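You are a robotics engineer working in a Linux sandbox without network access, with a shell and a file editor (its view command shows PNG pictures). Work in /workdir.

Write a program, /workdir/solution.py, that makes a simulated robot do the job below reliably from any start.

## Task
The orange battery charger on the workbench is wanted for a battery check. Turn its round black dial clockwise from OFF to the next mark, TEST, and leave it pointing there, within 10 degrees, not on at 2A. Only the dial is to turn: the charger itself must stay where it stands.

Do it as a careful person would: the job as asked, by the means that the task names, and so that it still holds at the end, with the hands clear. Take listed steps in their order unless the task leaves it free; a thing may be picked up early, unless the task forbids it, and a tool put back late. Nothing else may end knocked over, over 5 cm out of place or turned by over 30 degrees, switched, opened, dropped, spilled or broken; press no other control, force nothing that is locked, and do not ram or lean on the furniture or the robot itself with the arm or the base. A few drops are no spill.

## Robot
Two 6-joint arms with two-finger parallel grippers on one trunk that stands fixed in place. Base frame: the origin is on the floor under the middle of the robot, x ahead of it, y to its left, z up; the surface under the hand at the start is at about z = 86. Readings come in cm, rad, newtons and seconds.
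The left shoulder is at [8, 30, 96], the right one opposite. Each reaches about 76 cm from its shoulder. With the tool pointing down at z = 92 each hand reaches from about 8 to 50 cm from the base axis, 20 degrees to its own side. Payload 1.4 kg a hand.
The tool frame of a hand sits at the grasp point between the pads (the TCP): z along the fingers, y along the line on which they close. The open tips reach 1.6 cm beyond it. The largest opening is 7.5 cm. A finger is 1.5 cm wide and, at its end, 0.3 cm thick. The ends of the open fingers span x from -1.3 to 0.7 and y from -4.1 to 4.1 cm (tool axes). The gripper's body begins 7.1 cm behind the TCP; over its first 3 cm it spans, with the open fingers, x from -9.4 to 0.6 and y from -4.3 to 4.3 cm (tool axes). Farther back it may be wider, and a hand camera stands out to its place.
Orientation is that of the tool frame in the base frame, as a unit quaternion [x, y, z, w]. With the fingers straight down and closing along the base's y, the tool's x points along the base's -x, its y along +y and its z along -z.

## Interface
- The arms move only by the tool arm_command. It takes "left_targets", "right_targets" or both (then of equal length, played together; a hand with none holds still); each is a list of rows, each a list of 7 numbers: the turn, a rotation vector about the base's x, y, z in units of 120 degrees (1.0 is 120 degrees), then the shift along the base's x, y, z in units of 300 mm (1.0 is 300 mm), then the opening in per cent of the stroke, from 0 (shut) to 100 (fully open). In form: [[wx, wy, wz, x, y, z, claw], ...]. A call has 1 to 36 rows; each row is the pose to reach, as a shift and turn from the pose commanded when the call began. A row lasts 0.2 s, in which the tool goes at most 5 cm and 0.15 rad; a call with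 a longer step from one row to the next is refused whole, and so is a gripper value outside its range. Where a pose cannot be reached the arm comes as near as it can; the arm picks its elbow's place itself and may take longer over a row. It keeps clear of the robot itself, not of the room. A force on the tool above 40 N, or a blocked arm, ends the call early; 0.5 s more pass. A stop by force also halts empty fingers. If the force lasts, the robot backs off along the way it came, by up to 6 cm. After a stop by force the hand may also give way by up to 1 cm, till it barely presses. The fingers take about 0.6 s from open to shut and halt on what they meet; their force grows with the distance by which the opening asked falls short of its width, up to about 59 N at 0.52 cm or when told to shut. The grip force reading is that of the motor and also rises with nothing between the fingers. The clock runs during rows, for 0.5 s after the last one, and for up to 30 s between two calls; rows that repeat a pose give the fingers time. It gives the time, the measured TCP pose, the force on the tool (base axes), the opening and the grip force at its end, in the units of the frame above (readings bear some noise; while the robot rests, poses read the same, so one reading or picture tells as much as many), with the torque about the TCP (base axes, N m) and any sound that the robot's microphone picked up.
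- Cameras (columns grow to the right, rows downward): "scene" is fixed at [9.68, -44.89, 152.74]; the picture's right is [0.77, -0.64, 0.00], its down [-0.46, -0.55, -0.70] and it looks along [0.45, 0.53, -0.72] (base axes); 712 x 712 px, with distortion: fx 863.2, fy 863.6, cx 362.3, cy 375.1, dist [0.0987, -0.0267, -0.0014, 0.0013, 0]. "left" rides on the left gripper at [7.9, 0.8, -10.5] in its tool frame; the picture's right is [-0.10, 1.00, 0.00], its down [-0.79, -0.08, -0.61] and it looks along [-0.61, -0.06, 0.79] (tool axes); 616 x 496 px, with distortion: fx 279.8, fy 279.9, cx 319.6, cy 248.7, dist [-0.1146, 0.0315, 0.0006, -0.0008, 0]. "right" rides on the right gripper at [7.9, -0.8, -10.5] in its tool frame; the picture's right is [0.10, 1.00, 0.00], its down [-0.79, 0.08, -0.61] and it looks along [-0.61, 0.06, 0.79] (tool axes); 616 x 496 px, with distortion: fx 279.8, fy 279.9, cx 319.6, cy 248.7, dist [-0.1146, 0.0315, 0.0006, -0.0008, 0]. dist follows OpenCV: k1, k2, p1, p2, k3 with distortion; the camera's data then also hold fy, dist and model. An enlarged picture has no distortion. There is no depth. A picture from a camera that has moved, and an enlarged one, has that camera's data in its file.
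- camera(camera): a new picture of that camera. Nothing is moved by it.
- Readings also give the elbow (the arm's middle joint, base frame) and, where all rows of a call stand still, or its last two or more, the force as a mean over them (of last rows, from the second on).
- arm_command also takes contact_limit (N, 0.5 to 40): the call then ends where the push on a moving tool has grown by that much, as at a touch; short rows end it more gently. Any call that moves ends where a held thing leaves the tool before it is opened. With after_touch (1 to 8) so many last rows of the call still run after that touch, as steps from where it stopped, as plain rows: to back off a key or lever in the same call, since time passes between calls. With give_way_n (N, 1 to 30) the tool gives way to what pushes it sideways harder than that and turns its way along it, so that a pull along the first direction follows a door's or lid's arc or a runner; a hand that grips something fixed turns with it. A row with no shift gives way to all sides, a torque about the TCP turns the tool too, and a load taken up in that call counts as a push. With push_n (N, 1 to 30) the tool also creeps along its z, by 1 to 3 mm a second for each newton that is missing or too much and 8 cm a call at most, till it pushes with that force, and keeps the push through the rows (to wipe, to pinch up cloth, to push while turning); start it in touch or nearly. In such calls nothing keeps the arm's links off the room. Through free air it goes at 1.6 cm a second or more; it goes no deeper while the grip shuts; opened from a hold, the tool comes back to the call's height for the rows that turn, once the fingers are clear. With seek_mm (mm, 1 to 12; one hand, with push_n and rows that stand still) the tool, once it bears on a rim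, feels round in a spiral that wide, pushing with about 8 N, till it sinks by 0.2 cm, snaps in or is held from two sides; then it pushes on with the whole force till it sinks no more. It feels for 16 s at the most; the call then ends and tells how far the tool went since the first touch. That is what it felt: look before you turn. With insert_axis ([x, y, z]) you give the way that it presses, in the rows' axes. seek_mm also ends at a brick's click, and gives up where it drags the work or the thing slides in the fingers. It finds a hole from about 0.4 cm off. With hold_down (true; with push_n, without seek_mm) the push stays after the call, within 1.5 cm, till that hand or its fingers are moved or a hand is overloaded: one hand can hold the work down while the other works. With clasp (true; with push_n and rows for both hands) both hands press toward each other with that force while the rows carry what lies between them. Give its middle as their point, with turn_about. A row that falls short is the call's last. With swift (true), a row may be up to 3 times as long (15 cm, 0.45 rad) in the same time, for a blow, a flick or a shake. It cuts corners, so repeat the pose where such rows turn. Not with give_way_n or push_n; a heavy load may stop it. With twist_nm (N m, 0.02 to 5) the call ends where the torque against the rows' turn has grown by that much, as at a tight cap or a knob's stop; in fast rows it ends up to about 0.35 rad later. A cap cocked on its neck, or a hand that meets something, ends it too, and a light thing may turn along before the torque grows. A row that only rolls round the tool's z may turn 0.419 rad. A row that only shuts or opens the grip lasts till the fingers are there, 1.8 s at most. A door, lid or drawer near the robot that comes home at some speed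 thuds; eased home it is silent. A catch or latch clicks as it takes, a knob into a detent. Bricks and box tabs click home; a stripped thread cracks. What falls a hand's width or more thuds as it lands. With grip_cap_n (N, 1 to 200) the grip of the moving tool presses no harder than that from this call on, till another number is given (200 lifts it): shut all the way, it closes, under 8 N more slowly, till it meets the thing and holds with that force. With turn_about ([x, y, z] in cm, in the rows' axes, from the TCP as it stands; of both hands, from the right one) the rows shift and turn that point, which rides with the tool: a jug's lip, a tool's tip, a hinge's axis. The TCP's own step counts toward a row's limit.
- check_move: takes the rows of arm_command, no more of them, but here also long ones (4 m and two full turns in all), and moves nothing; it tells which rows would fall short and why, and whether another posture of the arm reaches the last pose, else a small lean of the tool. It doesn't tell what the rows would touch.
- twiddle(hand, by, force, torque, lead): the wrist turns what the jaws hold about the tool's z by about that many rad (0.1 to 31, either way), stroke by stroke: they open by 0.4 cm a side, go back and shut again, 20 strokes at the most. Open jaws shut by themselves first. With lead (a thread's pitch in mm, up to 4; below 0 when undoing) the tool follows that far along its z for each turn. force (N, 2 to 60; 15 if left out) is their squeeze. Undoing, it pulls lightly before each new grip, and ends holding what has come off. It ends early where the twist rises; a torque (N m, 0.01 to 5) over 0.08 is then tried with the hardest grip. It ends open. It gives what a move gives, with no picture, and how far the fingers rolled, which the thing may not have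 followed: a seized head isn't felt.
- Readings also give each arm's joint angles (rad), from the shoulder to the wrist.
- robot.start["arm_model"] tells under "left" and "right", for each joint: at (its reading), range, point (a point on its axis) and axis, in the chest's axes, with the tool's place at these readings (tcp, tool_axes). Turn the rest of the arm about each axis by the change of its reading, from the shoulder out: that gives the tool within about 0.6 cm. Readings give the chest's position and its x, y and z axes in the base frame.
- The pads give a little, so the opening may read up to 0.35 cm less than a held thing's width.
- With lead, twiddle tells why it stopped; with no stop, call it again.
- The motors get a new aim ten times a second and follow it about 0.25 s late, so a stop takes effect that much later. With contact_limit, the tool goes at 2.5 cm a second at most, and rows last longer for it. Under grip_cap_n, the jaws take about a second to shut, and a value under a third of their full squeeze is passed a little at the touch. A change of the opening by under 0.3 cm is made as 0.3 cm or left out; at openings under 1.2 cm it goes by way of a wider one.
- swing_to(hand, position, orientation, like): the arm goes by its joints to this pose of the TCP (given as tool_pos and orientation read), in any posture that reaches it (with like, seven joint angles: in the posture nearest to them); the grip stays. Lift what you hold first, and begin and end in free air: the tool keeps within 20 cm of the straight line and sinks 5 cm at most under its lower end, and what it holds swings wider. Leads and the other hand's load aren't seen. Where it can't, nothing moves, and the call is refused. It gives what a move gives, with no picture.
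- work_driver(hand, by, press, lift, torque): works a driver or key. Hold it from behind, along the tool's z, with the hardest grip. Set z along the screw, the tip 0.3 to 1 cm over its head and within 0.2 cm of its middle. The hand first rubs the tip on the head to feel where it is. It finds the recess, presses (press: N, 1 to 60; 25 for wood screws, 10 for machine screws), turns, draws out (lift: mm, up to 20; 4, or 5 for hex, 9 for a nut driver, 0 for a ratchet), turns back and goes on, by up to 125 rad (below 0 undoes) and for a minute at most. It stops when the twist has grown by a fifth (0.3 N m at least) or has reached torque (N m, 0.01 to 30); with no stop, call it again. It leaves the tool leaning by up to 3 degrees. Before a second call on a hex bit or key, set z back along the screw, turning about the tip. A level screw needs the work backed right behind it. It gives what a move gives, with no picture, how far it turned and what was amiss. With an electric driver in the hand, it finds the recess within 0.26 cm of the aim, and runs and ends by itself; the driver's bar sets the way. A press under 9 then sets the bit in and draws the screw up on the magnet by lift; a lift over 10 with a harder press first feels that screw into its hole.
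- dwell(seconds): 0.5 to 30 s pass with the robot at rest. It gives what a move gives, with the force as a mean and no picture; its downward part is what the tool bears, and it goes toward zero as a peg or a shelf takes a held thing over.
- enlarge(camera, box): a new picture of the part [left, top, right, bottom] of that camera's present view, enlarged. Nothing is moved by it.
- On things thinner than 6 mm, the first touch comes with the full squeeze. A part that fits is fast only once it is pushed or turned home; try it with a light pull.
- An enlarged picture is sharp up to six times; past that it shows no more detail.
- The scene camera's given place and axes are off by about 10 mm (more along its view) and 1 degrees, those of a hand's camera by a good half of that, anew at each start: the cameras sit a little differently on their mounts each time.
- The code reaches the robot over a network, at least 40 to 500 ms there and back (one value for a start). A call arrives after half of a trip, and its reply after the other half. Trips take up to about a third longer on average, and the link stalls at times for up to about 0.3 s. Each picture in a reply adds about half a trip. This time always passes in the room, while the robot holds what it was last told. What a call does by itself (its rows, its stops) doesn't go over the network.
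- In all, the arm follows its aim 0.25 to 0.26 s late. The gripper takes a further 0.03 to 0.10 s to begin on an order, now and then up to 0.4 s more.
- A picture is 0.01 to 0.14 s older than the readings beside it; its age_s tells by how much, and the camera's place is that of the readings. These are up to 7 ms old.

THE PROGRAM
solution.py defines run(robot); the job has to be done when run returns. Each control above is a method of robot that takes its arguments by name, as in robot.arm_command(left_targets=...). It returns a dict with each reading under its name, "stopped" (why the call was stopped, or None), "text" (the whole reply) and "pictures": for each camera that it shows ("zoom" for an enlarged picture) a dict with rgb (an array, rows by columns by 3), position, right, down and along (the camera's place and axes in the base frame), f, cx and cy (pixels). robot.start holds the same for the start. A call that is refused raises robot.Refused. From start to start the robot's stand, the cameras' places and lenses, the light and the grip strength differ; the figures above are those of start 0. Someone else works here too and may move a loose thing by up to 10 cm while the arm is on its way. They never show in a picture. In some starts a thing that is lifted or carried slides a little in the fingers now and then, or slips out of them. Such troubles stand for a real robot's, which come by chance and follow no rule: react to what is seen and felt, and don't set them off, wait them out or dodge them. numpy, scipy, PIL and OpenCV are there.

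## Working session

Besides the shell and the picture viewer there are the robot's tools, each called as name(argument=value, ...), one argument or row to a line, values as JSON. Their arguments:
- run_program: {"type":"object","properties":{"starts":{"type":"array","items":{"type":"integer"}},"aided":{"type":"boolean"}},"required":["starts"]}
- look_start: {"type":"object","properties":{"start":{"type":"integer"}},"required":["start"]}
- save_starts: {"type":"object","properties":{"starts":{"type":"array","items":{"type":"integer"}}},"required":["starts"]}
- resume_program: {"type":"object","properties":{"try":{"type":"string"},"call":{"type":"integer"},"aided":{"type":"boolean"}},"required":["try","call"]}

Start 0 reads:
time_s: 0.0
left_tool_pos: [39.79, 30.13, 88.67]
left_orientation: [0.002, 1.0, 0.0, 0.002]
left_ft_force: [0.0, -0.2, 0.2]
left_wrist_torque: [0.01, 0.01, 0.01]
left_finger_gap: 7.49
left_grasp_force: 0.1
left_joint angles: [-0.002, 0.464, 0.0, 1.623, 1.051, 1.571, -0.005]
left_elbow: [19.81, 29.99, 119.61]
right_tool_pos: [39.84, -30.26, 88.55]
right_orientation: [0.0, 1.0, -0.004, 0.004]
right_ft_force: [0.2, -0.4, 0.5]
right_wrist_torque: [-0.02, -0.01, -0.01]
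right_finger_gap: 7.49
right_grasp_force: 0.0
right_joint angles: [-0.003, 0.464, 0.0, 1.627, 1.042, 1.578, -0.005]
right_elbow: [19.8, -30.1, 119.6]
chest position: [0.01, -0.01, 96.02]
chest axes: [[1.0, 0.0, 0.0], [0.0, 1.0, 0.0], [0.0, 0.0, 1.0]]
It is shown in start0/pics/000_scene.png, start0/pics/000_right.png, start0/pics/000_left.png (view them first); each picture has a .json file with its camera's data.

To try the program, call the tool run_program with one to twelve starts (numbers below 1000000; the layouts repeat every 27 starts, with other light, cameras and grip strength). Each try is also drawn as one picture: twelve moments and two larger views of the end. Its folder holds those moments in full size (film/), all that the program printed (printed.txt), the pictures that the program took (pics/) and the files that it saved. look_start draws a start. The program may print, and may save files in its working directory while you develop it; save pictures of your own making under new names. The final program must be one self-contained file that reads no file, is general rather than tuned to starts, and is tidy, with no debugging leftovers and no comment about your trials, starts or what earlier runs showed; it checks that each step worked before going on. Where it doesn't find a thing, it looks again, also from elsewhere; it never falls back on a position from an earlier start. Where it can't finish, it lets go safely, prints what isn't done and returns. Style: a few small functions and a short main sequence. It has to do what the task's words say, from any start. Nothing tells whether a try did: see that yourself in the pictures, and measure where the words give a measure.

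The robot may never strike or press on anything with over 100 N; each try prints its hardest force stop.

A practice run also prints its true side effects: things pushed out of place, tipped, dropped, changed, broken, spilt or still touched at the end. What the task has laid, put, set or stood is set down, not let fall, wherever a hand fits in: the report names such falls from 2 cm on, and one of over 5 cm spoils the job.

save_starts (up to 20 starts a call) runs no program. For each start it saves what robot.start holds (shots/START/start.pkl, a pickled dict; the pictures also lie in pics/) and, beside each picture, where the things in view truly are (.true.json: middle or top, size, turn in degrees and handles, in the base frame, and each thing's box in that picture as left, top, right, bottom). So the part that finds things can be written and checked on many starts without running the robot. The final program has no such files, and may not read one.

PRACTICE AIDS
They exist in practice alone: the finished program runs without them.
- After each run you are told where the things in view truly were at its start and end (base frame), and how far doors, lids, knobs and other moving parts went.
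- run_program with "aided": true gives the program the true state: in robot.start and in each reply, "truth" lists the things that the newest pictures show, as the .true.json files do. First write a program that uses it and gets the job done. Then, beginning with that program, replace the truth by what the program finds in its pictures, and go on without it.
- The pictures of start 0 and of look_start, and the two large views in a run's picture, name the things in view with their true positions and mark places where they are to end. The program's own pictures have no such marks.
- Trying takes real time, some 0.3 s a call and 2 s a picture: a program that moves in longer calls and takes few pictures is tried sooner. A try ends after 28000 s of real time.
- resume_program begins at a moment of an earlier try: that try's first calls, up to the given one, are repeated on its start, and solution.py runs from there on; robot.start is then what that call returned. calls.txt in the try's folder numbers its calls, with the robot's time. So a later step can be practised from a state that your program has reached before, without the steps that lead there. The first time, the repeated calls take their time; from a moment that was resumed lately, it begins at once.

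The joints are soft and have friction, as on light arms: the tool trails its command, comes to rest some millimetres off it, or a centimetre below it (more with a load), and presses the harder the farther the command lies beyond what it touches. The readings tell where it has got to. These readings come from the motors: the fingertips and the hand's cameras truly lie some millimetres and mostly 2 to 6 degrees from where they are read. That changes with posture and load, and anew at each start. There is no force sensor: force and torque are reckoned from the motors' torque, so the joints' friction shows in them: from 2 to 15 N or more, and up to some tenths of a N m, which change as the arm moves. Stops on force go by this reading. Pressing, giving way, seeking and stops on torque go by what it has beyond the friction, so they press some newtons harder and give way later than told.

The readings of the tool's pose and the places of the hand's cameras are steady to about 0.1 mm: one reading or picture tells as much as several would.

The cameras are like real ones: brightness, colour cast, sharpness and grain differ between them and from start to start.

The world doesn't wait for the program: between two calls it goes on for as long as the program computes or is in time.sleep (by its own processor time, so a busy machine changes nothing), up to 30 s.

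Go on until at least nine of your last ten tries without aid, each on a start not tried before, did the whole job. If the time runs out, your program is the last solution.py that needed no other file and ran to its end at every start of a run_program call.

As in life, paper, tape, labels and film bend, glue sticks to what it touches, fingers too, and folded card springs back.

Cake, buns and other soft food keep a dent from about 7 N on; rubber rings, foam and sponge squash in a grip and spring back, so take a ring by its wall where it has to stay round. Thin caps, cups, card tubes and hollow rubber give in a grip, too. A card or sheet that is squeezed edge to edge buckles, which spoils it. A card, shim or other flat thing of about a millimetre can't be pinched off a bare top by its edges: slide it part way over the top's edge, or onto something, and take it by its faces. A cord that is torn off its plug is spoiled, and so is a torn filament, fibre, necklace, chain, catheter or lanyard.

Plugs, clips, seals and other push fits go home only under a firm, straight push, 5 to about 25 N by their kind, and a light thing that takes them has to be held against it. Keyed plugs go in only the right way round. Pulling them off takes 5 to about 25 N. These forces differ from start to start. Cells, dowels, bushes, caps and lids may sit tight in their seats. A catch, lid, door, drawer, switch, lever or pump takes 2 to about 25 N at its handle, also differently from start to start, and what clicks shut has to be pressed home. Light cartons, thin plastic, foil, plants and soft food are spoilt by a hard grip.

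```bash
cd /workdir && ls -laR . | head -50 && cat start0/pics/*.json; nproc; free -g; python3 -c "import cv2, numpy, scipy; print(cv2.__version__, numpy.__version__, scipy.__version__)"; pip list 2>/dev/null
```

```text
.:
total 16
drwxr-xr-x  4 agent agent 4096 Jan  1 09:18 .
drwxr-xr-x 22 root  root  4096 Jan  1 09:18 ..
drwxr-xr-x  2 agent agent 4096 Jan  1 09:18 pics
drwxr-xr-x  3 agent agent 4096 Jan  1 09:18 start0

./pics:
total 8
drwxr-xr-x 2 agent agent 4096 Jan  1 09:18 .
drwxr-xr-x 4 agent agent 4096 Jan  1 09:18 ..

./start0:
total 12
drwxr-xr-x 3 agent agent 4096 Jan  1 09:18 .
drwxr-xr-x 4 agent agent 4096 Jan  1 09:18 ..
drwxr-xr-x 2 agent agent 4096 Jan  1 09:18 pics

./start0/pics:
total 1504
drwxr-xr-x 2 agent agent   4096 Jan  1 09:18 .
drwxr-xr-x 3 agent agent   4096 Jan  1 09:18 ..
-rw-r--r-- 1 agent agent    272 Jan  1  1970 000_left.json
-rw-r--r-- 1 agent agent 330458 Jan  1  1970 000_left.png
-rw-r--r-- 1 agent agent    274 Jan  1  1970 000_right.json
-rw-r--r-- 1 agent agent 407405 Jan  1  1970 000_right.png
-rw-r--r-- 1 agent agent    273 Jan  1  1970 000_scene.json
-rw-r--r-- 1 agent agent 776842 Jan  1  1970 000_scene.png
{"position": [31.85, 31.02, 99.09], "right": [0.101, 0.9949, 0.0016], "down": [0.7836, -0.0805, 0.616], "along": [0.613, -0.0609, -0.7878], "f": 279.8, "cx": 319.6, "cy": 248.7, "fy": 279.9, "dist": [-0.1146, 0.0315, 0.0006, -0.0008, 0], "model": "radial", "age_s": 0.044}{"position": [31.95, -30.96, 99.1], "right": [-0.098, 0.9952, -0.0069], "down": [0.7819, 0.0812, 0.6181], "along": [0.6156, 0.0552, -0.7861], "f": 279.8, "cx": 319.6, "cy": 248.7, "fy": 279.9, "dist": [-0.1146, 0.0315, 0.0006, -0.0008, 0], "model": "radial", "age_s": 0.034}{"position": [9.68, -44.89, 152.74], "right": [0.768, -0.6404, 0.0], "down": [-0.4599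, -0.5515, -0.6959], "along": [0.4457, 0.5345, -0.7181], "f": 863.2, "cx": 362.3, "cy": 375.1, "fy": 863.6, "dist": [0.0987, -0.0267, -0.0014, 0.0013, 0], "model": "radial", "age_s": 0.03}2
               total        used        free      shared  buff/cache   available
Mem:               3           0           3           0           0           3
Swap:              0           0           0
4.12.0 2.3.5 1.16.1
```

View /workdir/start0/pics/000_scene.png

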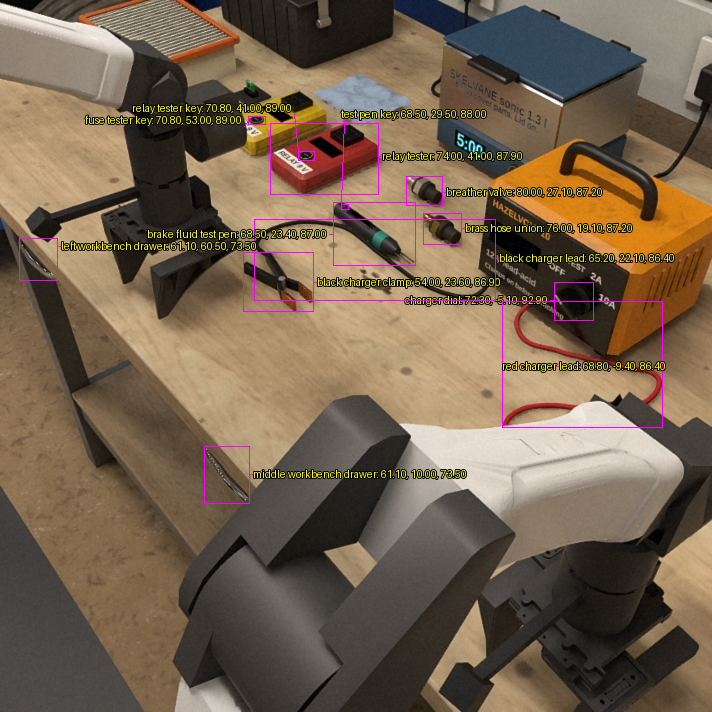

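View /workdir/start0/pics/000_right.png

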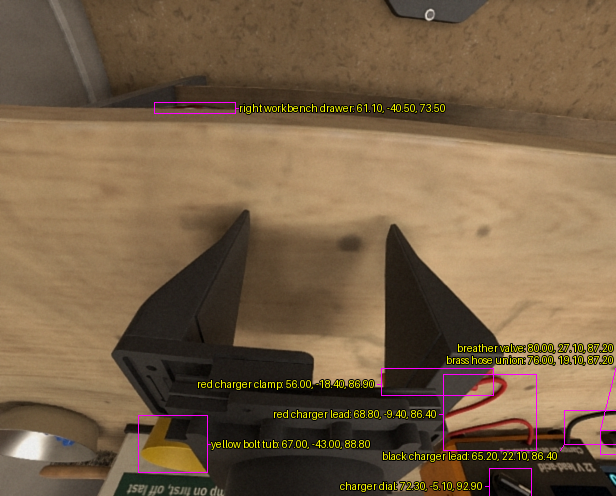

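View /workdir/start0/pics/000_left.png

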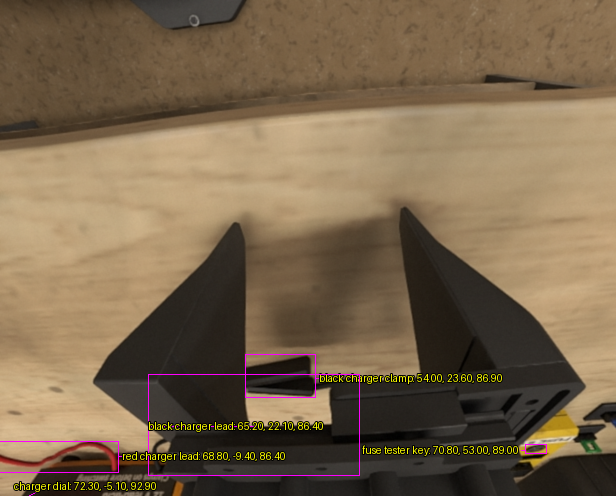

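save_starts(
  starts=[0,1,2,3,4,5,6,7,8,9,10,11,12,13,14,15,16,17,18,19],
)

```text
shots/0: start.pkl, pics/000_scene.true.json, pics/000_right.true.json, pics/000_left.true.json
shots/1: start.pkl, pics/000_scene.true.json, pics/000_right.true.json, pics/000_left.true.json
shots/2: start.pkl, pics/000_scene.true.json, pics/000_right.true.json, pics/000_left.true.json
shots/3: start.pkl, pics/000_scene.true.json, pics/000_right.true.json, pics/000_left.true.json
shots/4: start.pkl, pics/000_scene.true.json, pics/000_right.true.json, pics/000_left.true.json
shots/5: start.pkl, pics/000_scene.true.json, pics/000_right.true.json, pics/000_left.true.json
shots/6: start.pkl, pics/000_scene.true.json, pics/000_right.true.json, pics/000_left.true.json
shots/7: start.pkl, pics/000_scene.true.json, pics/000_right.true.json, pics/000_left.true.json
shots/8: start.pkl, pics/000_scene.true.json, pics/000_right.true.json, pics/000_left.true.json
shots/9: start.pkl, pics/000_scene.true.json, pics/000_right.true.json, pics/000_left.true.json
shots/10: start.pkl, pics/000_scene.true.json, pics/000_right.true.json, pics/000_left.true.json
shots/11: start.pkl, pics/000_scene.true.json, pics/000_right.true.json, pics/000_left.true.json
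shots/12: start.pkl, pics/000_scene.true.json, pics/000_right.true.json, pics/000_left.true.json
shots/13: start.pkl, pics/000_scene.true.json, pics/000_right.true.json, pics/000_left.true.json
shots/14: start.pkl, pics/000_scene.true.json, pics/000_right.true.json, pics/000_left.true.json
shots/15: start.pkl, pics/000_scene.true.json, pics/000_right.true.json, pics/000_left.true.json
shots/16: start.pkl, pics/000_scene.true.json, pics/000_right.true.json, pics/000_left.true.json
shots/17: start.pkl, pics/000_scene.true.json, pics/000_right.true.json, pics/000_left.true.json
shots/18: start.pkl, pics/000_scene.true.json, pics/000_right.true.json, pics/000_left.true.json
shots/19: start.pkl, pics/000_scene.true.json, pics/000_right.true.json, pics/000_left.true.json
```

```bash
cd /workdir && ls shots/0 shots/0/pics && cat shots/0/pics/000_scene.true.json && python3 -c "
import pickle
s=pickle.load(open('shots/0/start.pkl','rb'))
for k,v in s.items():
    if k=='pictures':
        for c,p in v.items(): print(c,{a:(b if a!='rgb' else b.shape) for a,b in p.items()})
    else: print(k,repr(v))
"
```

```text
shots/0:
pics
start.pkl

shots/0/pics:
000_left.json
000_left.png
000_left.true.json
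000_right.json
000_right.png
000_right.true.json
000_scene.json
000_scene.png
000_scene.true.json
{"time_s": 0.0, "things": [{"name": "charger dial", "centre": [72.3, -5.1, 92.9], "handles": [[71.5, -5.1, 92.9]], "moves": "turns", "axis": [1.0, 0.0, 0.0], "pivot": [73.2, -5.1, 92.9], "now": -60.0, "shut_open": [-60.0, 60.0], "box": [554, 282, 593, 320]}, {"name": "black charger clamp", "centre": [54.0, 23.6, 86.9], "size": [9.9, 4.2, 1.7], "yaw": -90.0, "tilt": 0, "foot_top_z": [86.0, 87.7], "box": [243, 252, 313, 311]}, {"name": "red charger clamp", "centre": [56.0, -18.4, 86.9], "size": [9.9, 4.2, 1.7], "yaw": -90.0, "tilt": 0, "foot_top_z": [86.0, 87.7]}, {"name": "black charger lead", "centre": [65.2, 22.1, 86.4], "corners": [[73.1, 7.0, 88.1], [60.4, 33.3, 86.3], [55.9, 31.2, 86.5], [70.8, 6.9, 86.8]], "top_z": 88.1, "box": [254, 219, 495, 300]}, {"name": "right workbench drawer", "centre": [61.1, -40.5, 73.5], "handles": [[36.6, -40.5, 75.8]], "moves": "slides", "axis": [-1.0, 0.0, 0.0], "now": 0.0, "shut_open": [0.0, 56.5]}, {"name": "test pen key", "centre": [68.5, 29.5, 88.0], "handles": [[68.5, 29.5, 88.2]], "moves": "slides", "axis": [0.0, 0.0, -1.0], "now": -0.0, "shut_open": [0.0, 0.2], "box": [341, 204, 348, 209]}, {"name": "brake fluid test pen", "centre": [68.5, 23.4, 87.0], "size": [15.2, 2.0, 2.0], "yaw": -90.0, "tilt": 0, "foot_top_z": [86.0, 88.0], "box": [333, 202, 415, 265]}, {"name": "yellow bolt tub", "centre": [67.0, -43.0, 88.8], "size": [9.2, 9.0, 5.5], "yaw": -90.0, "tilt": 0, "foot_top_z": [86.0, 91.5]}, {"name": "relay tester key", "centre": [70.8, 41.0, 89.0], "handles": [[70.8, 41.0, 89.2]], "moves": "slides", "axis": [0.0, 0.0, -1.0], "now": -0.0, "shut_open": [0.0, 0.2], "box": [298, 151, 314, 160]}, {"name": "middle workbench drawer", "centre":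 [61.1, 10.0, 73.5], "handles": [[36.6, 10.0, 75.8]], "moves": "slides", "axis": [-1.0, 0.0, 0.0], "now": 0.0, "shut_open": [0.0, 56.5], "box": [204, 446, 249, 503]}, {"name": "red charger lead", "centre": [68.8, -9.4, 86.4], "corners": [[76.5, -14.5, 86.3], [73.1, 1.0, 88.1], [58.1, -10.3, 86.4], [57.7, -13.5, 86.8]], "top_z": 88.1, "box": [502, 301, 662, 427]}, {"name": "relay tester", "centre": [74.0, 41.0, 87.9], "size": [8.0, 13.5, 3.9], "yaw": -90.0, "tilt": 0, "foot_top_z": [86.0, 89.9], "box": [270, 123, 378, 194]}, {"name": "brass hose union", "centre": [76.0, 19.1, 87.2], "size": [5.8, 2.4, 2.4], "yaw": -90.0, "tilt": 0, "foot_top_z": [86.0, 88.4], "box": [423, 213, 461, 244]}, {"name": "fuse tester key", "centre": [70.8, 53.0, 89.0], "handles": [[70.8, 53.0, 89.2]], "moves": "slides", "axis": [0.0, 0.0, -1.0], "now": -0.0, "shut_open": [0.0, 0.2], "box": [248, 116, 265, 124]}, {"name": "left workbench drawer", "centre": [61.1, 60.5, 73.5], "handles": [[36.6, 60.5, 75.8]], "moves": "slides", "axis": [-1.0, 0.0, 0.0], "now": 0.0, "shut_open": [0.0, 56.5], "box": [19, 238, 57, 280]}, {"name": "breather valve", "centre": [80.0, 27.1, 87.2], "size": [5.8, 2.4, 2.4], "yaw": -90.0, "tilt": 0, "foot_top_z": [86.0, 88.4], "box": [406, 176, 442, 205]}]}stopped None
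text 'time_s: 0.0\nleft_tool_pos: [39.79, 30.13, 88.67]\nleft_orientation: [0.002, 1.0, 0.0, 0.002]\nleft_ft_force: [0.0, -0.2, 0.2]\nleft_wrist_torque: [0.01, 0.01, 0.01]\nleft_finger_gap: 7.49\nleft_grasp_force: 0.1\nleft_joint angles: [-0.002, 0.464, 0.0, 1.623, 1.051, 1.571, -0.005]\nleft_elbow: [19.81, 29.99, 119.61]\nright_tool_pos: [39.84, -30.26, 88.55]\nright_orientation: [0.0, 1.0, -0.004, 0.004]\nright_ft_force: [0.2, -0.4, 0.5]\nright_wrist_torque: [-0.02, -0.01, -0.01]\nright_finger_gap: 7.49\nright_grasp_force: 0.0\nright_joint angles: [-0.003, 0.464, 0.0, 1.627, 1.042, 1.578, -0.005]\nright_elbow: [19.8, -30.1, 119.6]\nchest position: [0.01, -0.01, 96.02]\nchest axes: [[1.0, 0.0, 0.0], [0.0, 1.0, 0.0], [0.0, 0.0, 1.0]]'
time_s 0.0
left_tool_pos [39.79, 30.13, 88.67]
left_orientation [0.002, 1.0, 0.0, 0.002]
left_ft_force [0.0, -0.2, 0.2]
left_wrist_torque [0.01, 0.01, 0.01]
left_finger_gap 7.49
left_grasp_force 0.1
left_joint angles [-0.002, 0.464, 0.0, 1.623, 1.051, 1.571, -0.005]
left_elbow [19.81, 29.99, 119.61]
right_tool_pos [39.84, -30.26, 88.55]
right_orientation [0.0, 1.0, -0.004, 0.004]
right_ft_force [0.2, -0.4, 0.5]
right_wrist_torque [-0.02, -0.01, -0.01]
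right_finger_gap 7.49
right_grasp_force 0.0
right_joint angles [-0.003, 0.464, 0.0, 1.627, 1.042, 1.578, -0.005]
right_elbow [19.8, -30.1, 119.6]
chest position [0.01, -0.01, 96.02]
chest axes [[1.0, 0.0, 0.0], [0.0, 1.0, 0.0], [0.0, 0.0, 1.0]]
scene {'position': array([  9.68, -44.89, 152.74]), 'right': array([ 0.768 , -0.6404,  0.    ]), 'down': array([-0.4599, -0.5515, -0.6959]), 'along': array([ 0.4457,  0.5345, -0.7181]), 'f': 863.2, 'cx': 362.3, 'cy': 375.1, 'fy': 863.6, 'dist': array([ 0.0987, -0.0267, -0.0014,  0.0013,  0.    ]), 'model': 'radial', 'age_s': 0.03, 'rgb': (712, 712, 3)}
right {'position': array([ 31.95, -30.96,  99.1 ]), 'right': array([-0.098 ,  0.9952, -0.0069]), 'down': array([0.7819, 0.0812, 0.6181]), 'along': array([ 0.6156,  0.0552, -0.7861]), 'f': 279.8, 'cx': 319.6, 'cy': 248.7, 'fy': 279.9, 'dist': array([-0.1146,  0.0315,  0.0006, -0.0008,  0.    ]), 'model': 'radial', 'age_s': 0.034, 'rgb': (496, 616, 3)}
left {'position': array([31.85, 31.02, 99.09]), 'right': array([0.101 , 0.9949, 0.0016]), 'down': array([ 0.7836, -0.0805,  0.616 ]), 'along': array([ 0.613 , -0.0609, -0.7878]), 'f': 279.8, 'cx': 319.6, 'cy': 248.7, 'fy': 279.9, 'dist': array([-0.1146,  0.0315,  0.0006, -0.0008,  0.    ]), 'model': 'radial', 'age_s': 0.044, 'rgb': (496, 616, 3)}
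arm_model {'left': {'at': [-0.00192, 0.46443, 0.0, 1.62281, 1.05016, 1.57149, -0.00611], 'range': [[-2.58309, 3.01942], [-1.53589, 2.05949], [0.0, 0.0], [0.03491, 3.05433], [-1.53589, 1.53589], [0.03491, 3.10669], [-2.05949, 2.05949]], 'point': [[6.0, 30.0, -4.09], [8.0, 30.0, 0.0], [8.0, 30.0, 0.0], [19.82, 30.02, 23.6], [44.09, 30.07, 16.73], [48.07, 30.08, 9.34], [44.14, 30.08, 5.8]], 'axis': [[0.0, 0.0, -1.0], [-0.002, 1.0, 0.0], [0.0, 0.0, 0.0], [-0.002, 1.0, 0.0], [-0.002, 1.0, 0.0], [1.0, 0.002, 0.0043], [-0.0043, -0.0007, 1.0]], 'slides': [False, False, False, False, False, False, False], 'tcp': [39.8, 30.11, -7.32], 'tool_axes': [[-1.0, 0.0041, -0.0043], [0.0041, 1.0, 0.0007], [0.0043, 0.0007, -1.0]]}, 'right': {'at': [-0.00436, 0.46461, 0.0, 1.627, 1.04266, 1.57708, -0.00454], 'range': [[-2.58309, 3.01942], [-1.53589, 2.05949], [0.0, 0.0], [0.03491, 3.05433], [-1.53589, 1.53589], [0.03491, 3.10669], [-2.05949, 2.05949]], 'point': [[6.0, -30.0, -4.09], [8.0, -30.01, 0.0], [8.0, -30.01, 0.0], [19.83, -30.06, 23.6], [44.07, -30.16, 16.61], [48.07, -30.18, 9.24], [44.14, -30.19, 5.68]], 'axis': [[0.0, 0.0, 1.0], [0.0043, 1.0, 0.0], [0.0, 0.0, 0.0], [0.0043, 1.0, 0.0], [0.0043, 1.0, 0.0], [-1.0, 0.0043, -0.0071], [0.0071, -0.0063, -1.0]], 'slides': [False, False, False, False, False, False, False], 'tcp': [39.84, -30.27, -7.45], 'tool_axes': [[-1.0, -0.0001, -0.0071], [-0.0001, 1.0, -0.0063], [0.0071, -0.0063, -1.0]]}}
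```

save_starts(
  starts=[20,21,22,23,24,25,26],
)

```text
shots/20: start.pkl, pics/000_scene.true.json, pics/000_right.true.json, pics/000_left.true.json
shots/21: start.pkl, pics/000_scene.true.json, pics/000_right.true.json, pics/000_left.true.json
shots/22: start.pkl, pics/000_scene.true.json, pics/000_right.true.json, pics/000_left.true.json
shots/23: start.pkl, pics/000_scene.true.json, pics/000_right.true.json, pics/000_left.true.json
shots/24: start.pkl, pics/000_scene.true.json, pics/000_right.true.json, pics/000_left.true.json
shots/25: start.pkl, pics/000_scene.true.json, pics/000_right.true.json, pics/000_left.true.json
shots/26: start.pkl, pics/000_scene.true.json, pics/000_right.true.json, pics/000_left.true.json
```

```bash
cd /workdir && python3 -c "
import pickle,json,numpy as np,cv2
ims=[]
for i in range(27):
    s=pickle.load(open(f'shots/{i}/start.pkl','rb'))
    t=json.load(open(f'shots/{i}/pics/000_scene.true.json'))
    d=[x for x in t['things'] if x['name']=='charger dial']
    print(i,[ (x['centre'],x['handles'],x['axis'],x['pivot'],x['now'],x['shut_open'],x.get('box')) for x in d], s['left_tool_pos'],s['right_tool_pos'],s['chest position'],s['pictures']['scene']['position'], s['pictures']['scene']['f'],s['pictures']['left']['f'])
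    im=s['pictures']['scene']['rgb'][:,:,::-1].copy()
    cv2.putText(im,str(i),(10,40),0,1.4,(0,255,0),3)
    ims.append(cv2.resize(im,(474,474),interpolation=cv2.INTER_AREA))
for k in range(3):
    g=np.vstack([np.hstack(ims[k*9+r*3:k*9+r*3+3]) for r in range(3)])
    cv2.imwrite(f'/tmp/g{k}.jpg',g)
"
```

```text
0 [([72.3, -5.1, 92.9], [[71.5, -5.1, 92.9]], [1.0, 0.0, 0.0], [73.2, -5.1, 92.9], -60.0, [-60.0, 60.0], [554, 282, 593, 320])] [39.79, 30.13, 88.67] [39.84, -30.26, 88.55] [0.01, -0.01, 96.02] [  9.68 -44.89 152.74] 863.2 279.8
1 [([67.3, 4.9, 92.9], [[66.5, 4.9, 92.9]], [1.0, 0.0, 0.0], [68.2, 4.9, 92.9], -60.0, [-60.0, 60.0], [510, 260, 542, 294])] [39.83, 29.86, 88.6] [39.44, -30.29, 88.54] [0.01, 0.0, 96.01] [ 20.75 -54.99 151.74] 809.5 279.8
2 [([67.3, -0.1, 92.9], [[66.5, -0.1, 92.9]], [1.0, 0.0, 0.0], [68.2, -0.1, 92.9], -60.0, [-60.0, 60.0], [214, 244, 246, 271])] [39.7, 30.3, 88.58] [39.75, -29.92, 88.52] [-0.02, 0.01, 95.99] [  4.92  52.97 193.46] 980.2 279.8
3 [([72.3, -5.1, 92.9], [[71.5, -5.1, 92.9]], [1.0, 0.0, 0.0], [73.2, -5.1, 92.9], -60.0, [-60.0, 60.0], [510, 309, 539, 341])] [39.95, 30.04, 88.71] [39.86, -29.74, 88.57] [-0.01, -0.01, 95.99] [ 24.81 -72.22 187.17] 980.2 279.8
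4 [([67.3, 4.9, 92.9], [[66.5, 4.9, 92.9]], [1.0, 0.0, 0.0], [68.2, 4.9, 92.9], -60.0, [-60.0, 60.0], [193, 293, 225, 321])] [39.35, 29.96, 88.96] [39.73, -29.96, 88.51] [-0.0, -0.0, 96.0] [ 10.86  63.51 188.85] 980.2 279.8
5 [([67.3, -0.1, 92.9], [[66.5, -0.1, 92.9]], [1.0, 0.0, 0.0], [68.2, -0.1, 92.9], -60.0, [-60.0, 60.0], [139, 274, 176, 310])] [39.67, 30.0, 88.61] [39.38, -30.24, 88.54] [-0.0, -0.0, 95.98] [ 29.72  53.99 156.56] 875.8 279.8
6 [([72.3, -5.1, 92.9], [[71.5, -5.1, 92.9]], [1.0, 0.0, 0.0], [73.2, -5.1, 92.9], -60.0, [-60.0, 60.0], [172, 223, 208, 254])] [39.38, 30.27, 88.96] [39.82, -30.0, 88.5] [-0.01, 0.0, 95.99] [ 20.17  37.94 165.12] 788.9 279.8
7 [([67.3, 4.9, 92.9], [[66.5, 4.9, 92.9]], [1.0, 0.0, 0.0], [68.2, 4.9, 92.9], -60.0, [-60.0, 60.0], [134, 284, 177, 321])] [39.72, 30.11, 88.62] [39.79, -30.29, 88.54] [0.01, -0.0, 96.01] [ 19.62  49.63 156.4 ] 909.3 279.8
8 [([67.3, -0.1, 92.9], [[66.5, -0.1, 92.9]], [1.0, 0.0, 0.0], [68.2, -0.1, 92.9], -60.0, [-60.0, 60.0], [544, 408, 585, 451])] [39.67, 29.89, 88.59] [39.79, -29.97, 88.51] [-0.0, -0.03, 95.97] [ 20.13 -37.53 165.5 ] 980.2 279.8
9 [([72.3, -5.1, 92.9], [[71.5, -5.1, 92.9]], [1.0, 0.0, 0.0], [73.2, -5.1, 92.9], -60.0, [-60.0, 60.0], [131, 450, 168, 489])] [39.95, 30.27, 88.59] [39.86, -29.95, 88.5] [-0.02, -0.0, 96.01] [ 44.44  45.76 168.05] 980.2 279.8
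10 [([67.3, 4.9, 92.9], [[66.5, 4.9, 92.9]], [1.0, 0.0, 0.0], [68.2, 4.9, 92.9], -60.0, [-60.0, 60.0], [201, 309, 230, 337])] [39.62, 29.7, 88.63] [39.77, -29.97, 88.51] [-0.01, -0.01, 96.01] [ 22.17  72.47 185.6 ] 980.2 279.8
11 [([67.3, -0.1, 92.9], [[66.5, -0.1, 92.9]], [1.0, 0.0, 0.0], [68.2, -0.1, 92.9], -60.0, [-60.0, 60.0], [204, 276, 233, 304])] [39.87, 30.36, 88.66] [39.82, -29.95, 88.53] [-0.01, 0.0, 96.0] [ 15.17  65.3  189.68] 980.2 279.8
12 [([67.3, -0.1, 92.9], [[66.5, -0.1, 92.9]], [1.0, 0.0, 0.0], [68.2, -0.1, 92.9], -60.0, [-60.0, 60.0], [147, 259, 186, 293])] [39.46, 30.26, 88.91] [39.74, -30.27, 88.52] [0.01, -0.0, 96.0] [ 15.68  49.75 154.13] 857.2 279.8
13 [([67.3, -0.1, 92.9], [[66.5, -0.1, 92.9]], [1.0, 0.0, 0.0], [68.2, -0.1, 92.9], -60.0, [-60.0, 60.0], [539, 229, 578, 271])] [39.85, 30.05, 88.57] [39.82, -30.24, 88.56] [0.01, 0.01, 96.0] [ 26.4  -40.62 166.41] 897.3 279.8
14 [([67.3, -0.1, 92.9], [[66.5, -0.1, 92.9]], [1.0, 0.0, 0.0], [68.2, -0.1, 92.9], -60.0, [-60.0, 60.0], [502, 251, 531, 284])] [39.69, 30.03, 88.64] [39.85, -30.07, 88.56] [-0.0, -0.01, 96.01] [  4.36 -54.19 192.24] 980.2 279.8
15 [([67.3, -0.1, 92.9], [[66.5, -0.1, 92.9]], [1.0, 0.0, 0.0], [68.2, -0.1, 92.9], -60.0, [-60.0, 60.0], [541, 258, 579, 298])] [39.91, 30.01, 88.61] [39.78, -30.01, 88.48] [-0.0, 0.0, 96.02] [ 21.58 -47.89 158.74] 866.3 279.8
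16 [([67.3, -0.1, 92.9], [[66.5, -0.1, 92.9]], [1.0, 0.0, 0.0], [68.2, -0.1, 92.9], -60.0, [-60.0, 60.0], [217, 308, 247, 337])] [39.69, 30.0, 88.64] [39.87, -29.96, 88.53] [0.01, 0.03, 96.0] [ 15.45  78.38 177.76] 980.2 279.8
17 [([67.3, -0.1, 92.9], [[66.5, -0.1, 92.9]], [1.0, 0.0, 0.0], [68.2, -0.1, 92.9], -60.0, [-60.0, 60.0], [581, 480, 616, 526])] [39.31, 30.04, 89.08] [39.69, -29.99, 88.51] [-0.01, -0.0, 96.0] [ 60.04 -67.27 140.94] 980.2 279.8
18 [([67.3, -0.1, 92.9], [[66.5, -0.1, 92.9]], [1.0, 0.0, 0.0], [68.2, -0.1, 92.9], -60.0, [-60.0, 60.0], [152, 271, 190, 307])] [39.9, 30.11, 88.6] [39.78, -29.96, 88.5] [0.01, -0.01, 96.0] [ 21.67  48.94 158.  ] 864.0 279.8
19 [([67.3, -0.1, 92.9], [[66.5, -0.1, 92.9]], [1.0, 0.0, 0.0], [68.2, -0.1, 92.9], -60.0, [-60.0, 60.0], [499, 299, 528, 330])] [39.83, 29.9, 88.58] [39.43, -29.99, 88.52] [-0.0, -0.01, 96.0] [  9.92 -74.08 179.47] 980.2 279.8
20 [([67.3, -0.1, 92.9], [[66.5, -0.1, 92.9]], [1.0, 0.0, 0.0], [68.2, -0.1, 92.9], -60.0, [-60.0, 60.0], [117, 523, 153, 562])] [39.74, 30.08, 88.52] [39.47, -30.08, 88.52] [0.0, -0.03, 96.01] [ 74.81  56.29 150.71] 980.2 279.8
21 [([67.3, -0.1, 92.9], [[66.5, -0.1, 92.9]], [1.0, 0.0, 0.0], [68.2, -0.1, 92.9], -60.0, [-60.0, 60.0], [200, 302, 229, 330])] [39.77, 30.05, 88.64] [39.79, -30.0, 88.56] [0.0, -0.02, 96.01] [ 13.76  75.87 179.67] 980.2 279.8
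22 [([67.3, -0.1, 92.9], [[66.5, -0.1, 92.9]], [1.0, 0.0, 0.0], [68.2, -0.1, 92.9], -60.0, [-60.0, 60.0], [151, 250, 189, 285])] [39.75, 29.99, 88.65] [39.86, -30.02, 88.53] [0.0, 0.0, 96.01] [ 26.03  50.58 158.32] 870.3 279.8
23 [([67.3, -0.1, 92.9], [[66.5, -0.1, 92.9]], [1.0, 0.0, 0.0], [68.2, -0.1, 92.9], -60.0, [-60.0, 60.0], [471, 285, 494, 310])] [39.68, 29.88, 88.63] [39.77, -30.08, 88.52] [-0.01, -0.02, 96.01] [-15.59 -61.14 228.17] 980.2 279.8
24 [([67.3, -0.1, 92.9], [[66.5, -0.1, 92.9]], [1.0, 0.0, 0.0], [68.2, -0.1, 92.9], -60.0, [-60.0, 60.0], [111, 514, 146, 556])] [39.8, 29.95, 88.56] [39.66, -29.96, 88.48] [-0.01, -0.0, 96.0] [ 74.13  62.47 142.24] 980.2 279.8
25 [([67.3, -0.1, 92.9], [[66.5, -0.1, 92.9]], [1.0, 0.0, 0.0], [68.2, -0.1, 92.9], -60.0, [-60.0, 60.0], [506, 283, 536, 315])] [39.36, 30.32, 88.83] [39.81, -29.94, 88.51] [0.0, 0.02, 96.02] [  5.45 -74.54 176.49] 980.2 279.8
26 [([67.3, -0.1, 92.9], [[66.5, -0.1, 92.9]], [1.0, 0.0, 0.0], [68.2, -0.1, 92.9], -60.0, [-60.0, 60.0], [96, 510, 131, 556])] [39.84, 30.03, 88.67] [39.92, -29.98, 88.54] [0.01, -0.02, 96.01] [ 62.03  64.33 145.39] 980.2 279.8
```

View /tmp/g0.jpg

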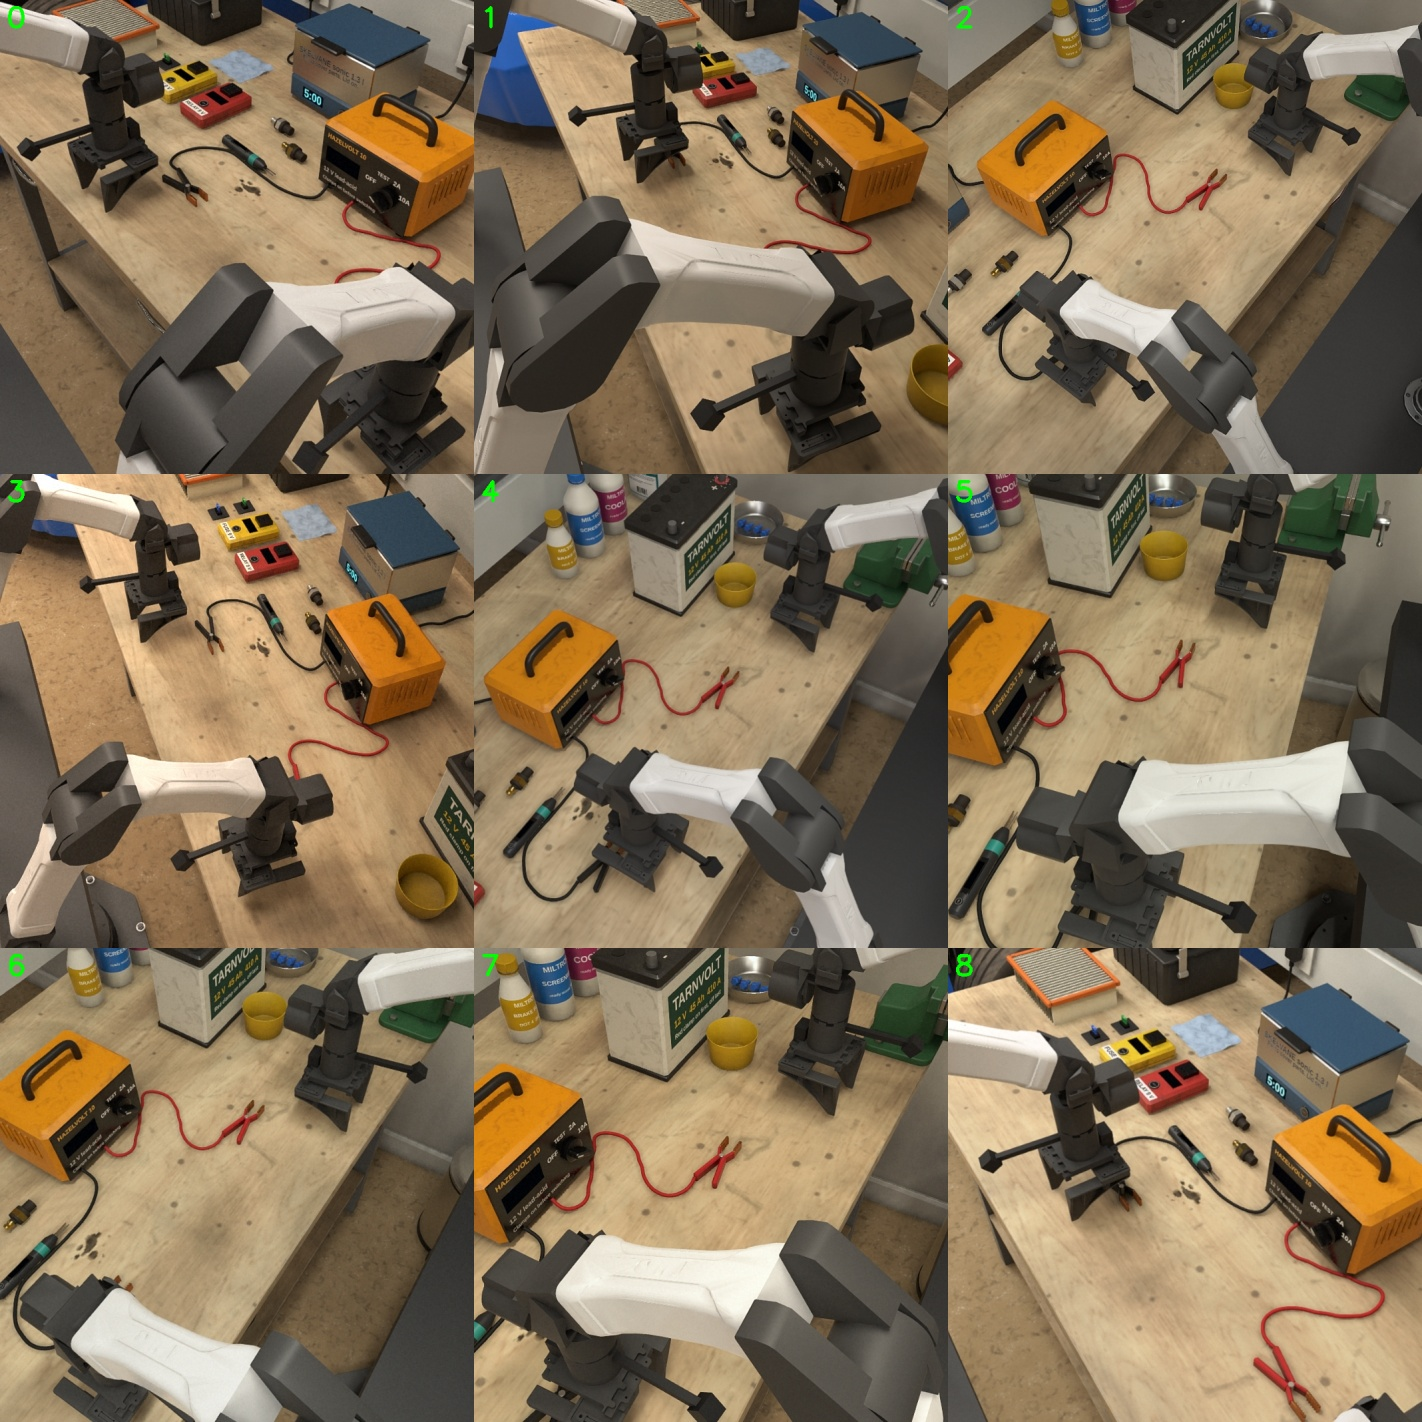

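View /tmp/g1.jpg

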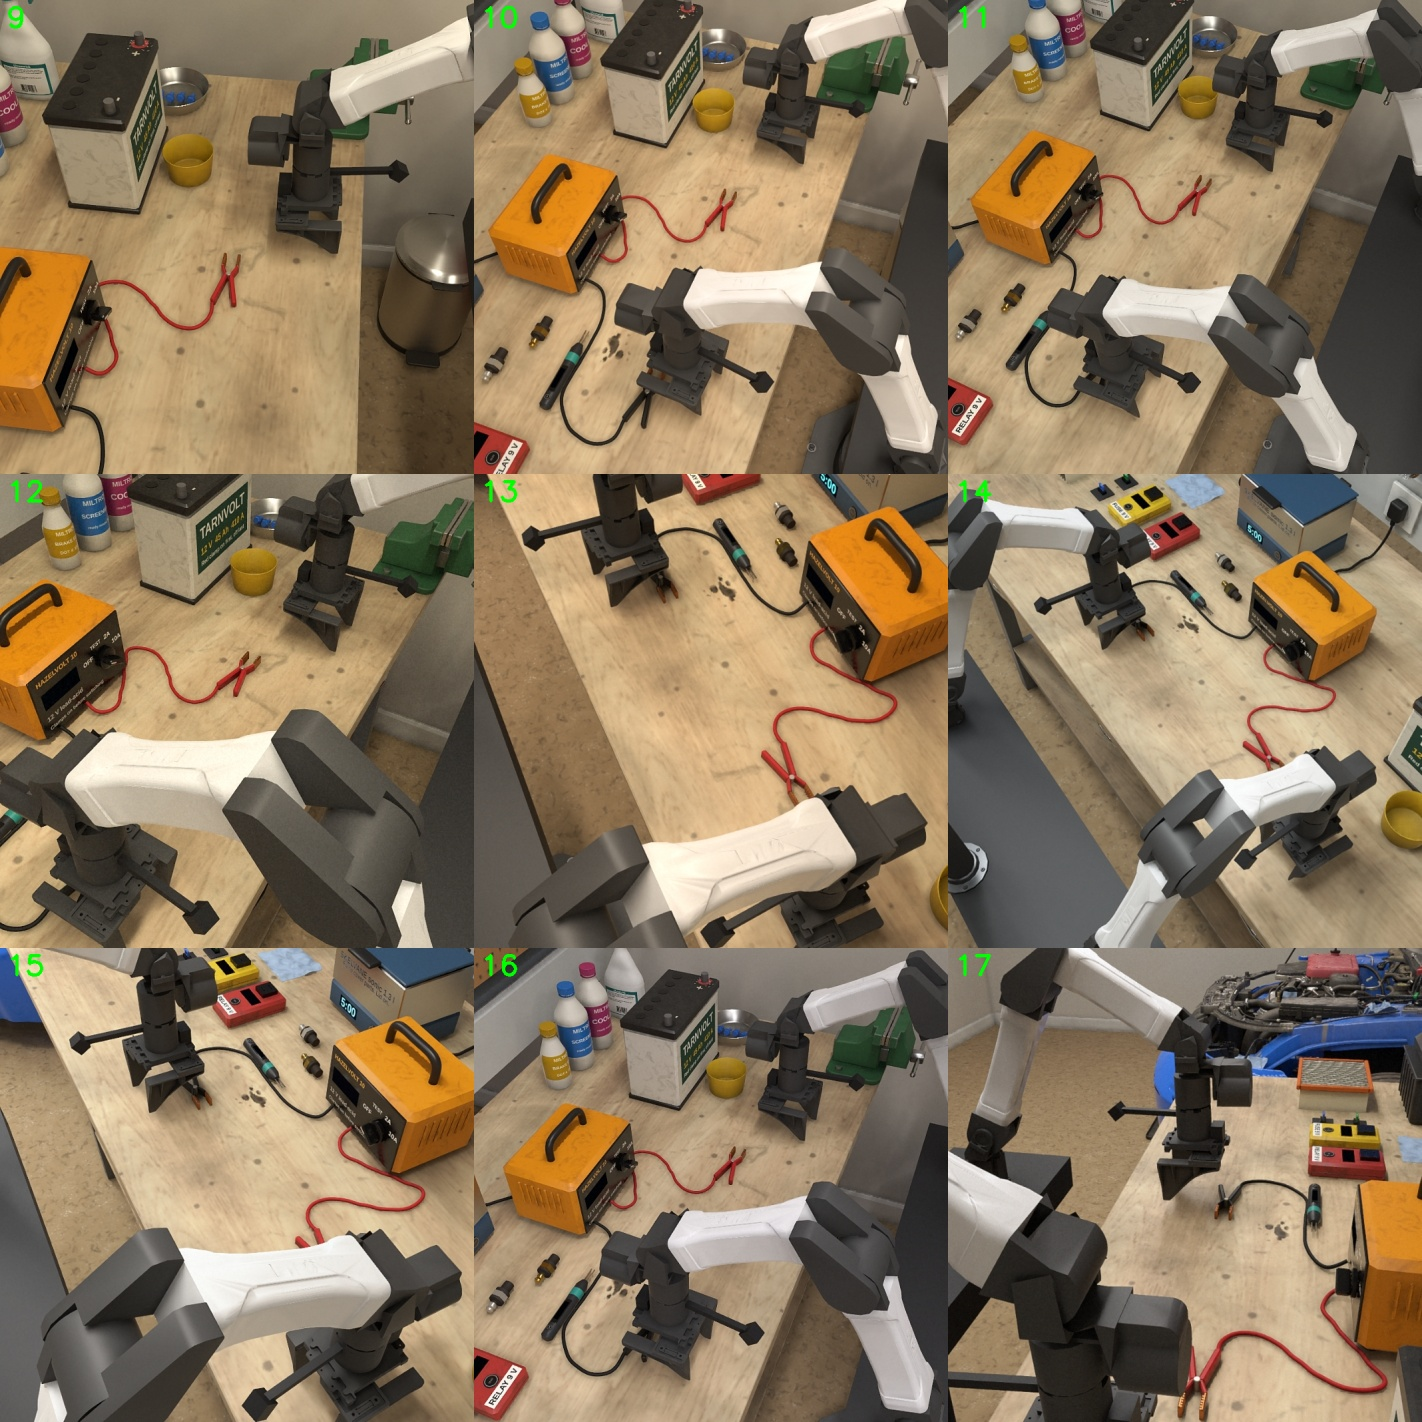

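View /tmp/g2.jpg

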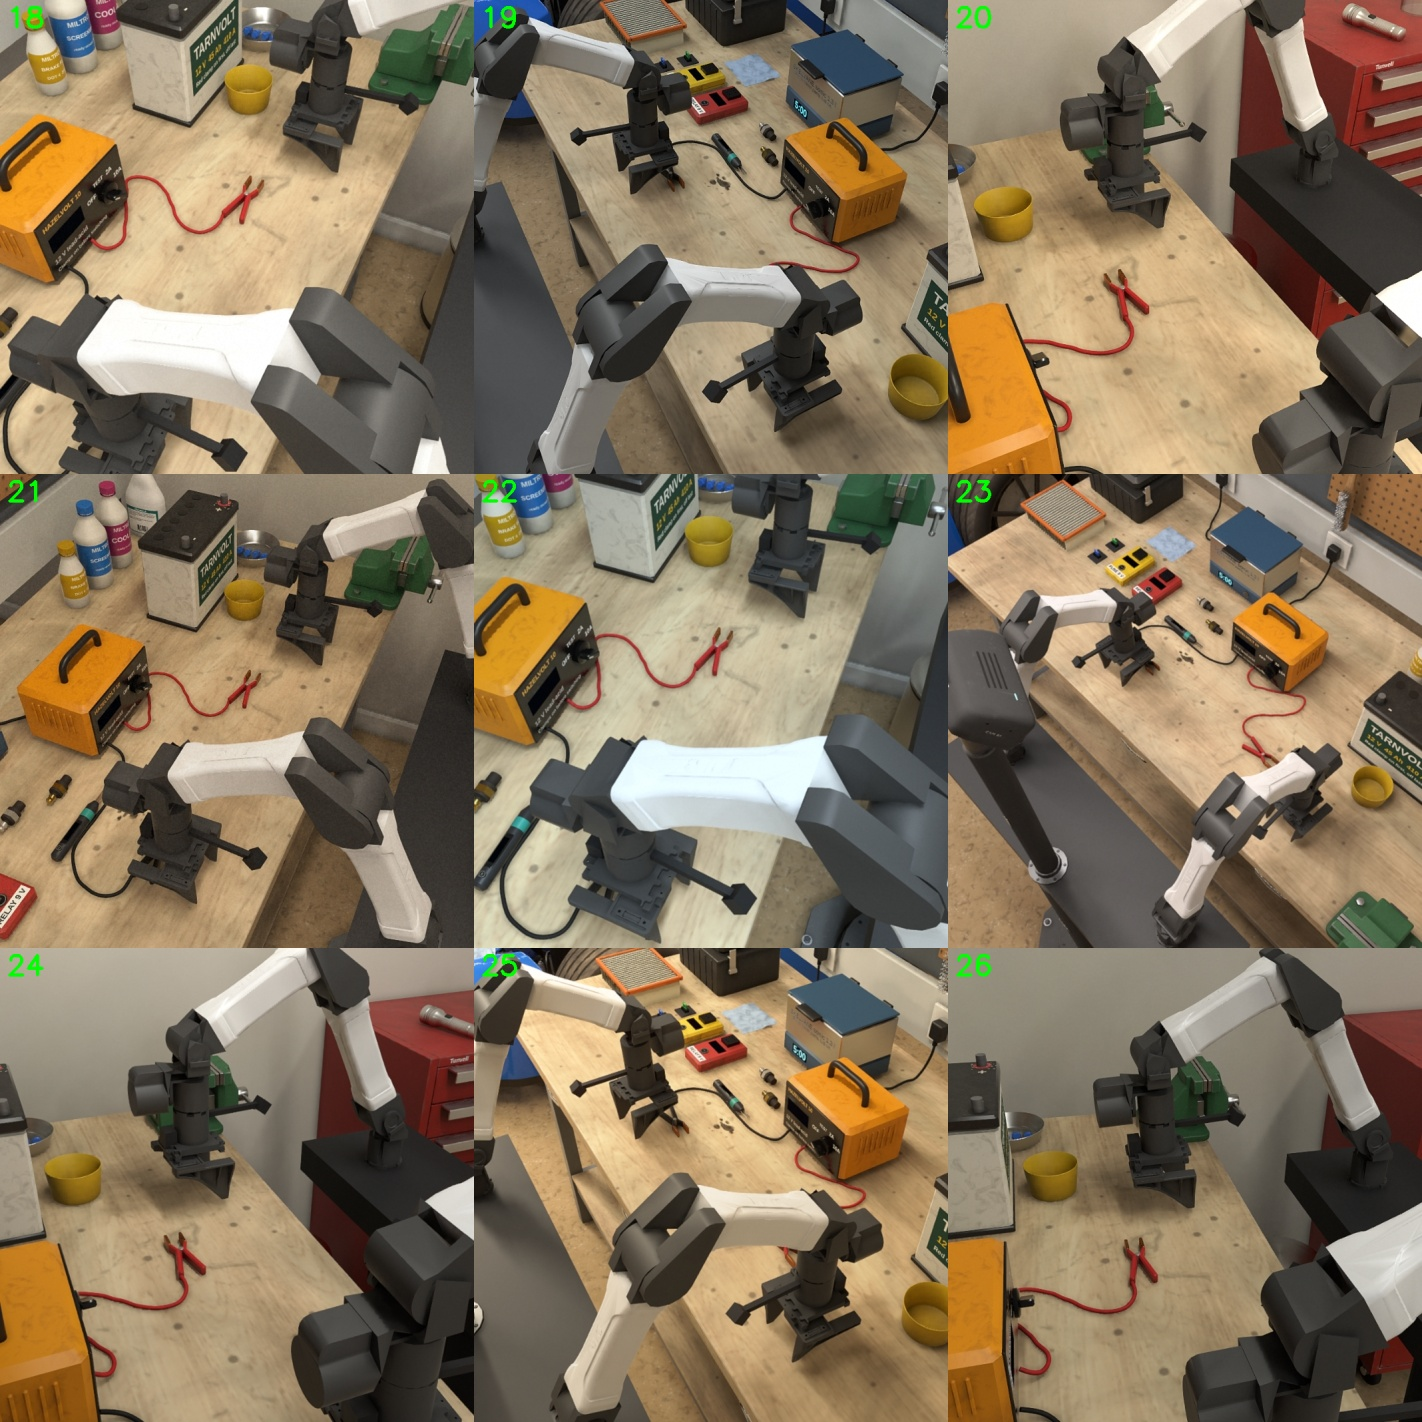

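```bash
cd /workdir && python3 -c "
import pickle,json,numpy as np,cv2
ims=[]
for i in [0,1,7,8,12,13,15,17,18,20,24,26]:
    s=pickle.load(open(f'shots/{i}/start.pkl','rb'))
    t=json.load(open(f'shots/{i}/pics/000_scene.true.json'))
    d=[x for x in t['things'] if x['name']=='charger dial'][0]
    b=d['box'];cx=(b[0]+b[2])//2;cy=(b[1]+b[3])//2
    im=s['pictures']['scene']['rgb'][:,:,::-1].copy()
    c=im[cy-50:cy+50,cx-50:cx+50]
    c=(255*(c/255.)**0.6).astype(np.uint8)
    ims.append(cv2.resize(c,(400,400),interpolation=cv2.INTER_CUBIC))
g=np.vstack([np.hstack(ims[r*4:r*4+4]) for r in range(3)])
cv2.imwrite('/tmp/g.jpg',g)
names=set()
for i in range(27):
    for c in ['scene','left','right']:
        t=json.load(open(f'shots/{i}/pics/000_{c}.true.json'))
        for x in t['things']: names.add(x['name'])
print(names)
"
```

```text
{'breather valve', 'right workbench drawer', 'bench vice jaw', 'blue wing bolt', 'fuse tester key', 'car battery', 'test pen key', 'red charger clamp', 'brake fluid test pen', 'middle workbench drawer', 'black charger lead', 'relay tester key', 'steel bolt dish', 'bench vice screw bar', 'left workbench drawer', 'black charger clamp', 'yellow bolt tub', 'red charger lead', 'fuse tester', 'brass hose union', 'battery charger', 'relay tester', 'charger dial'}
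```

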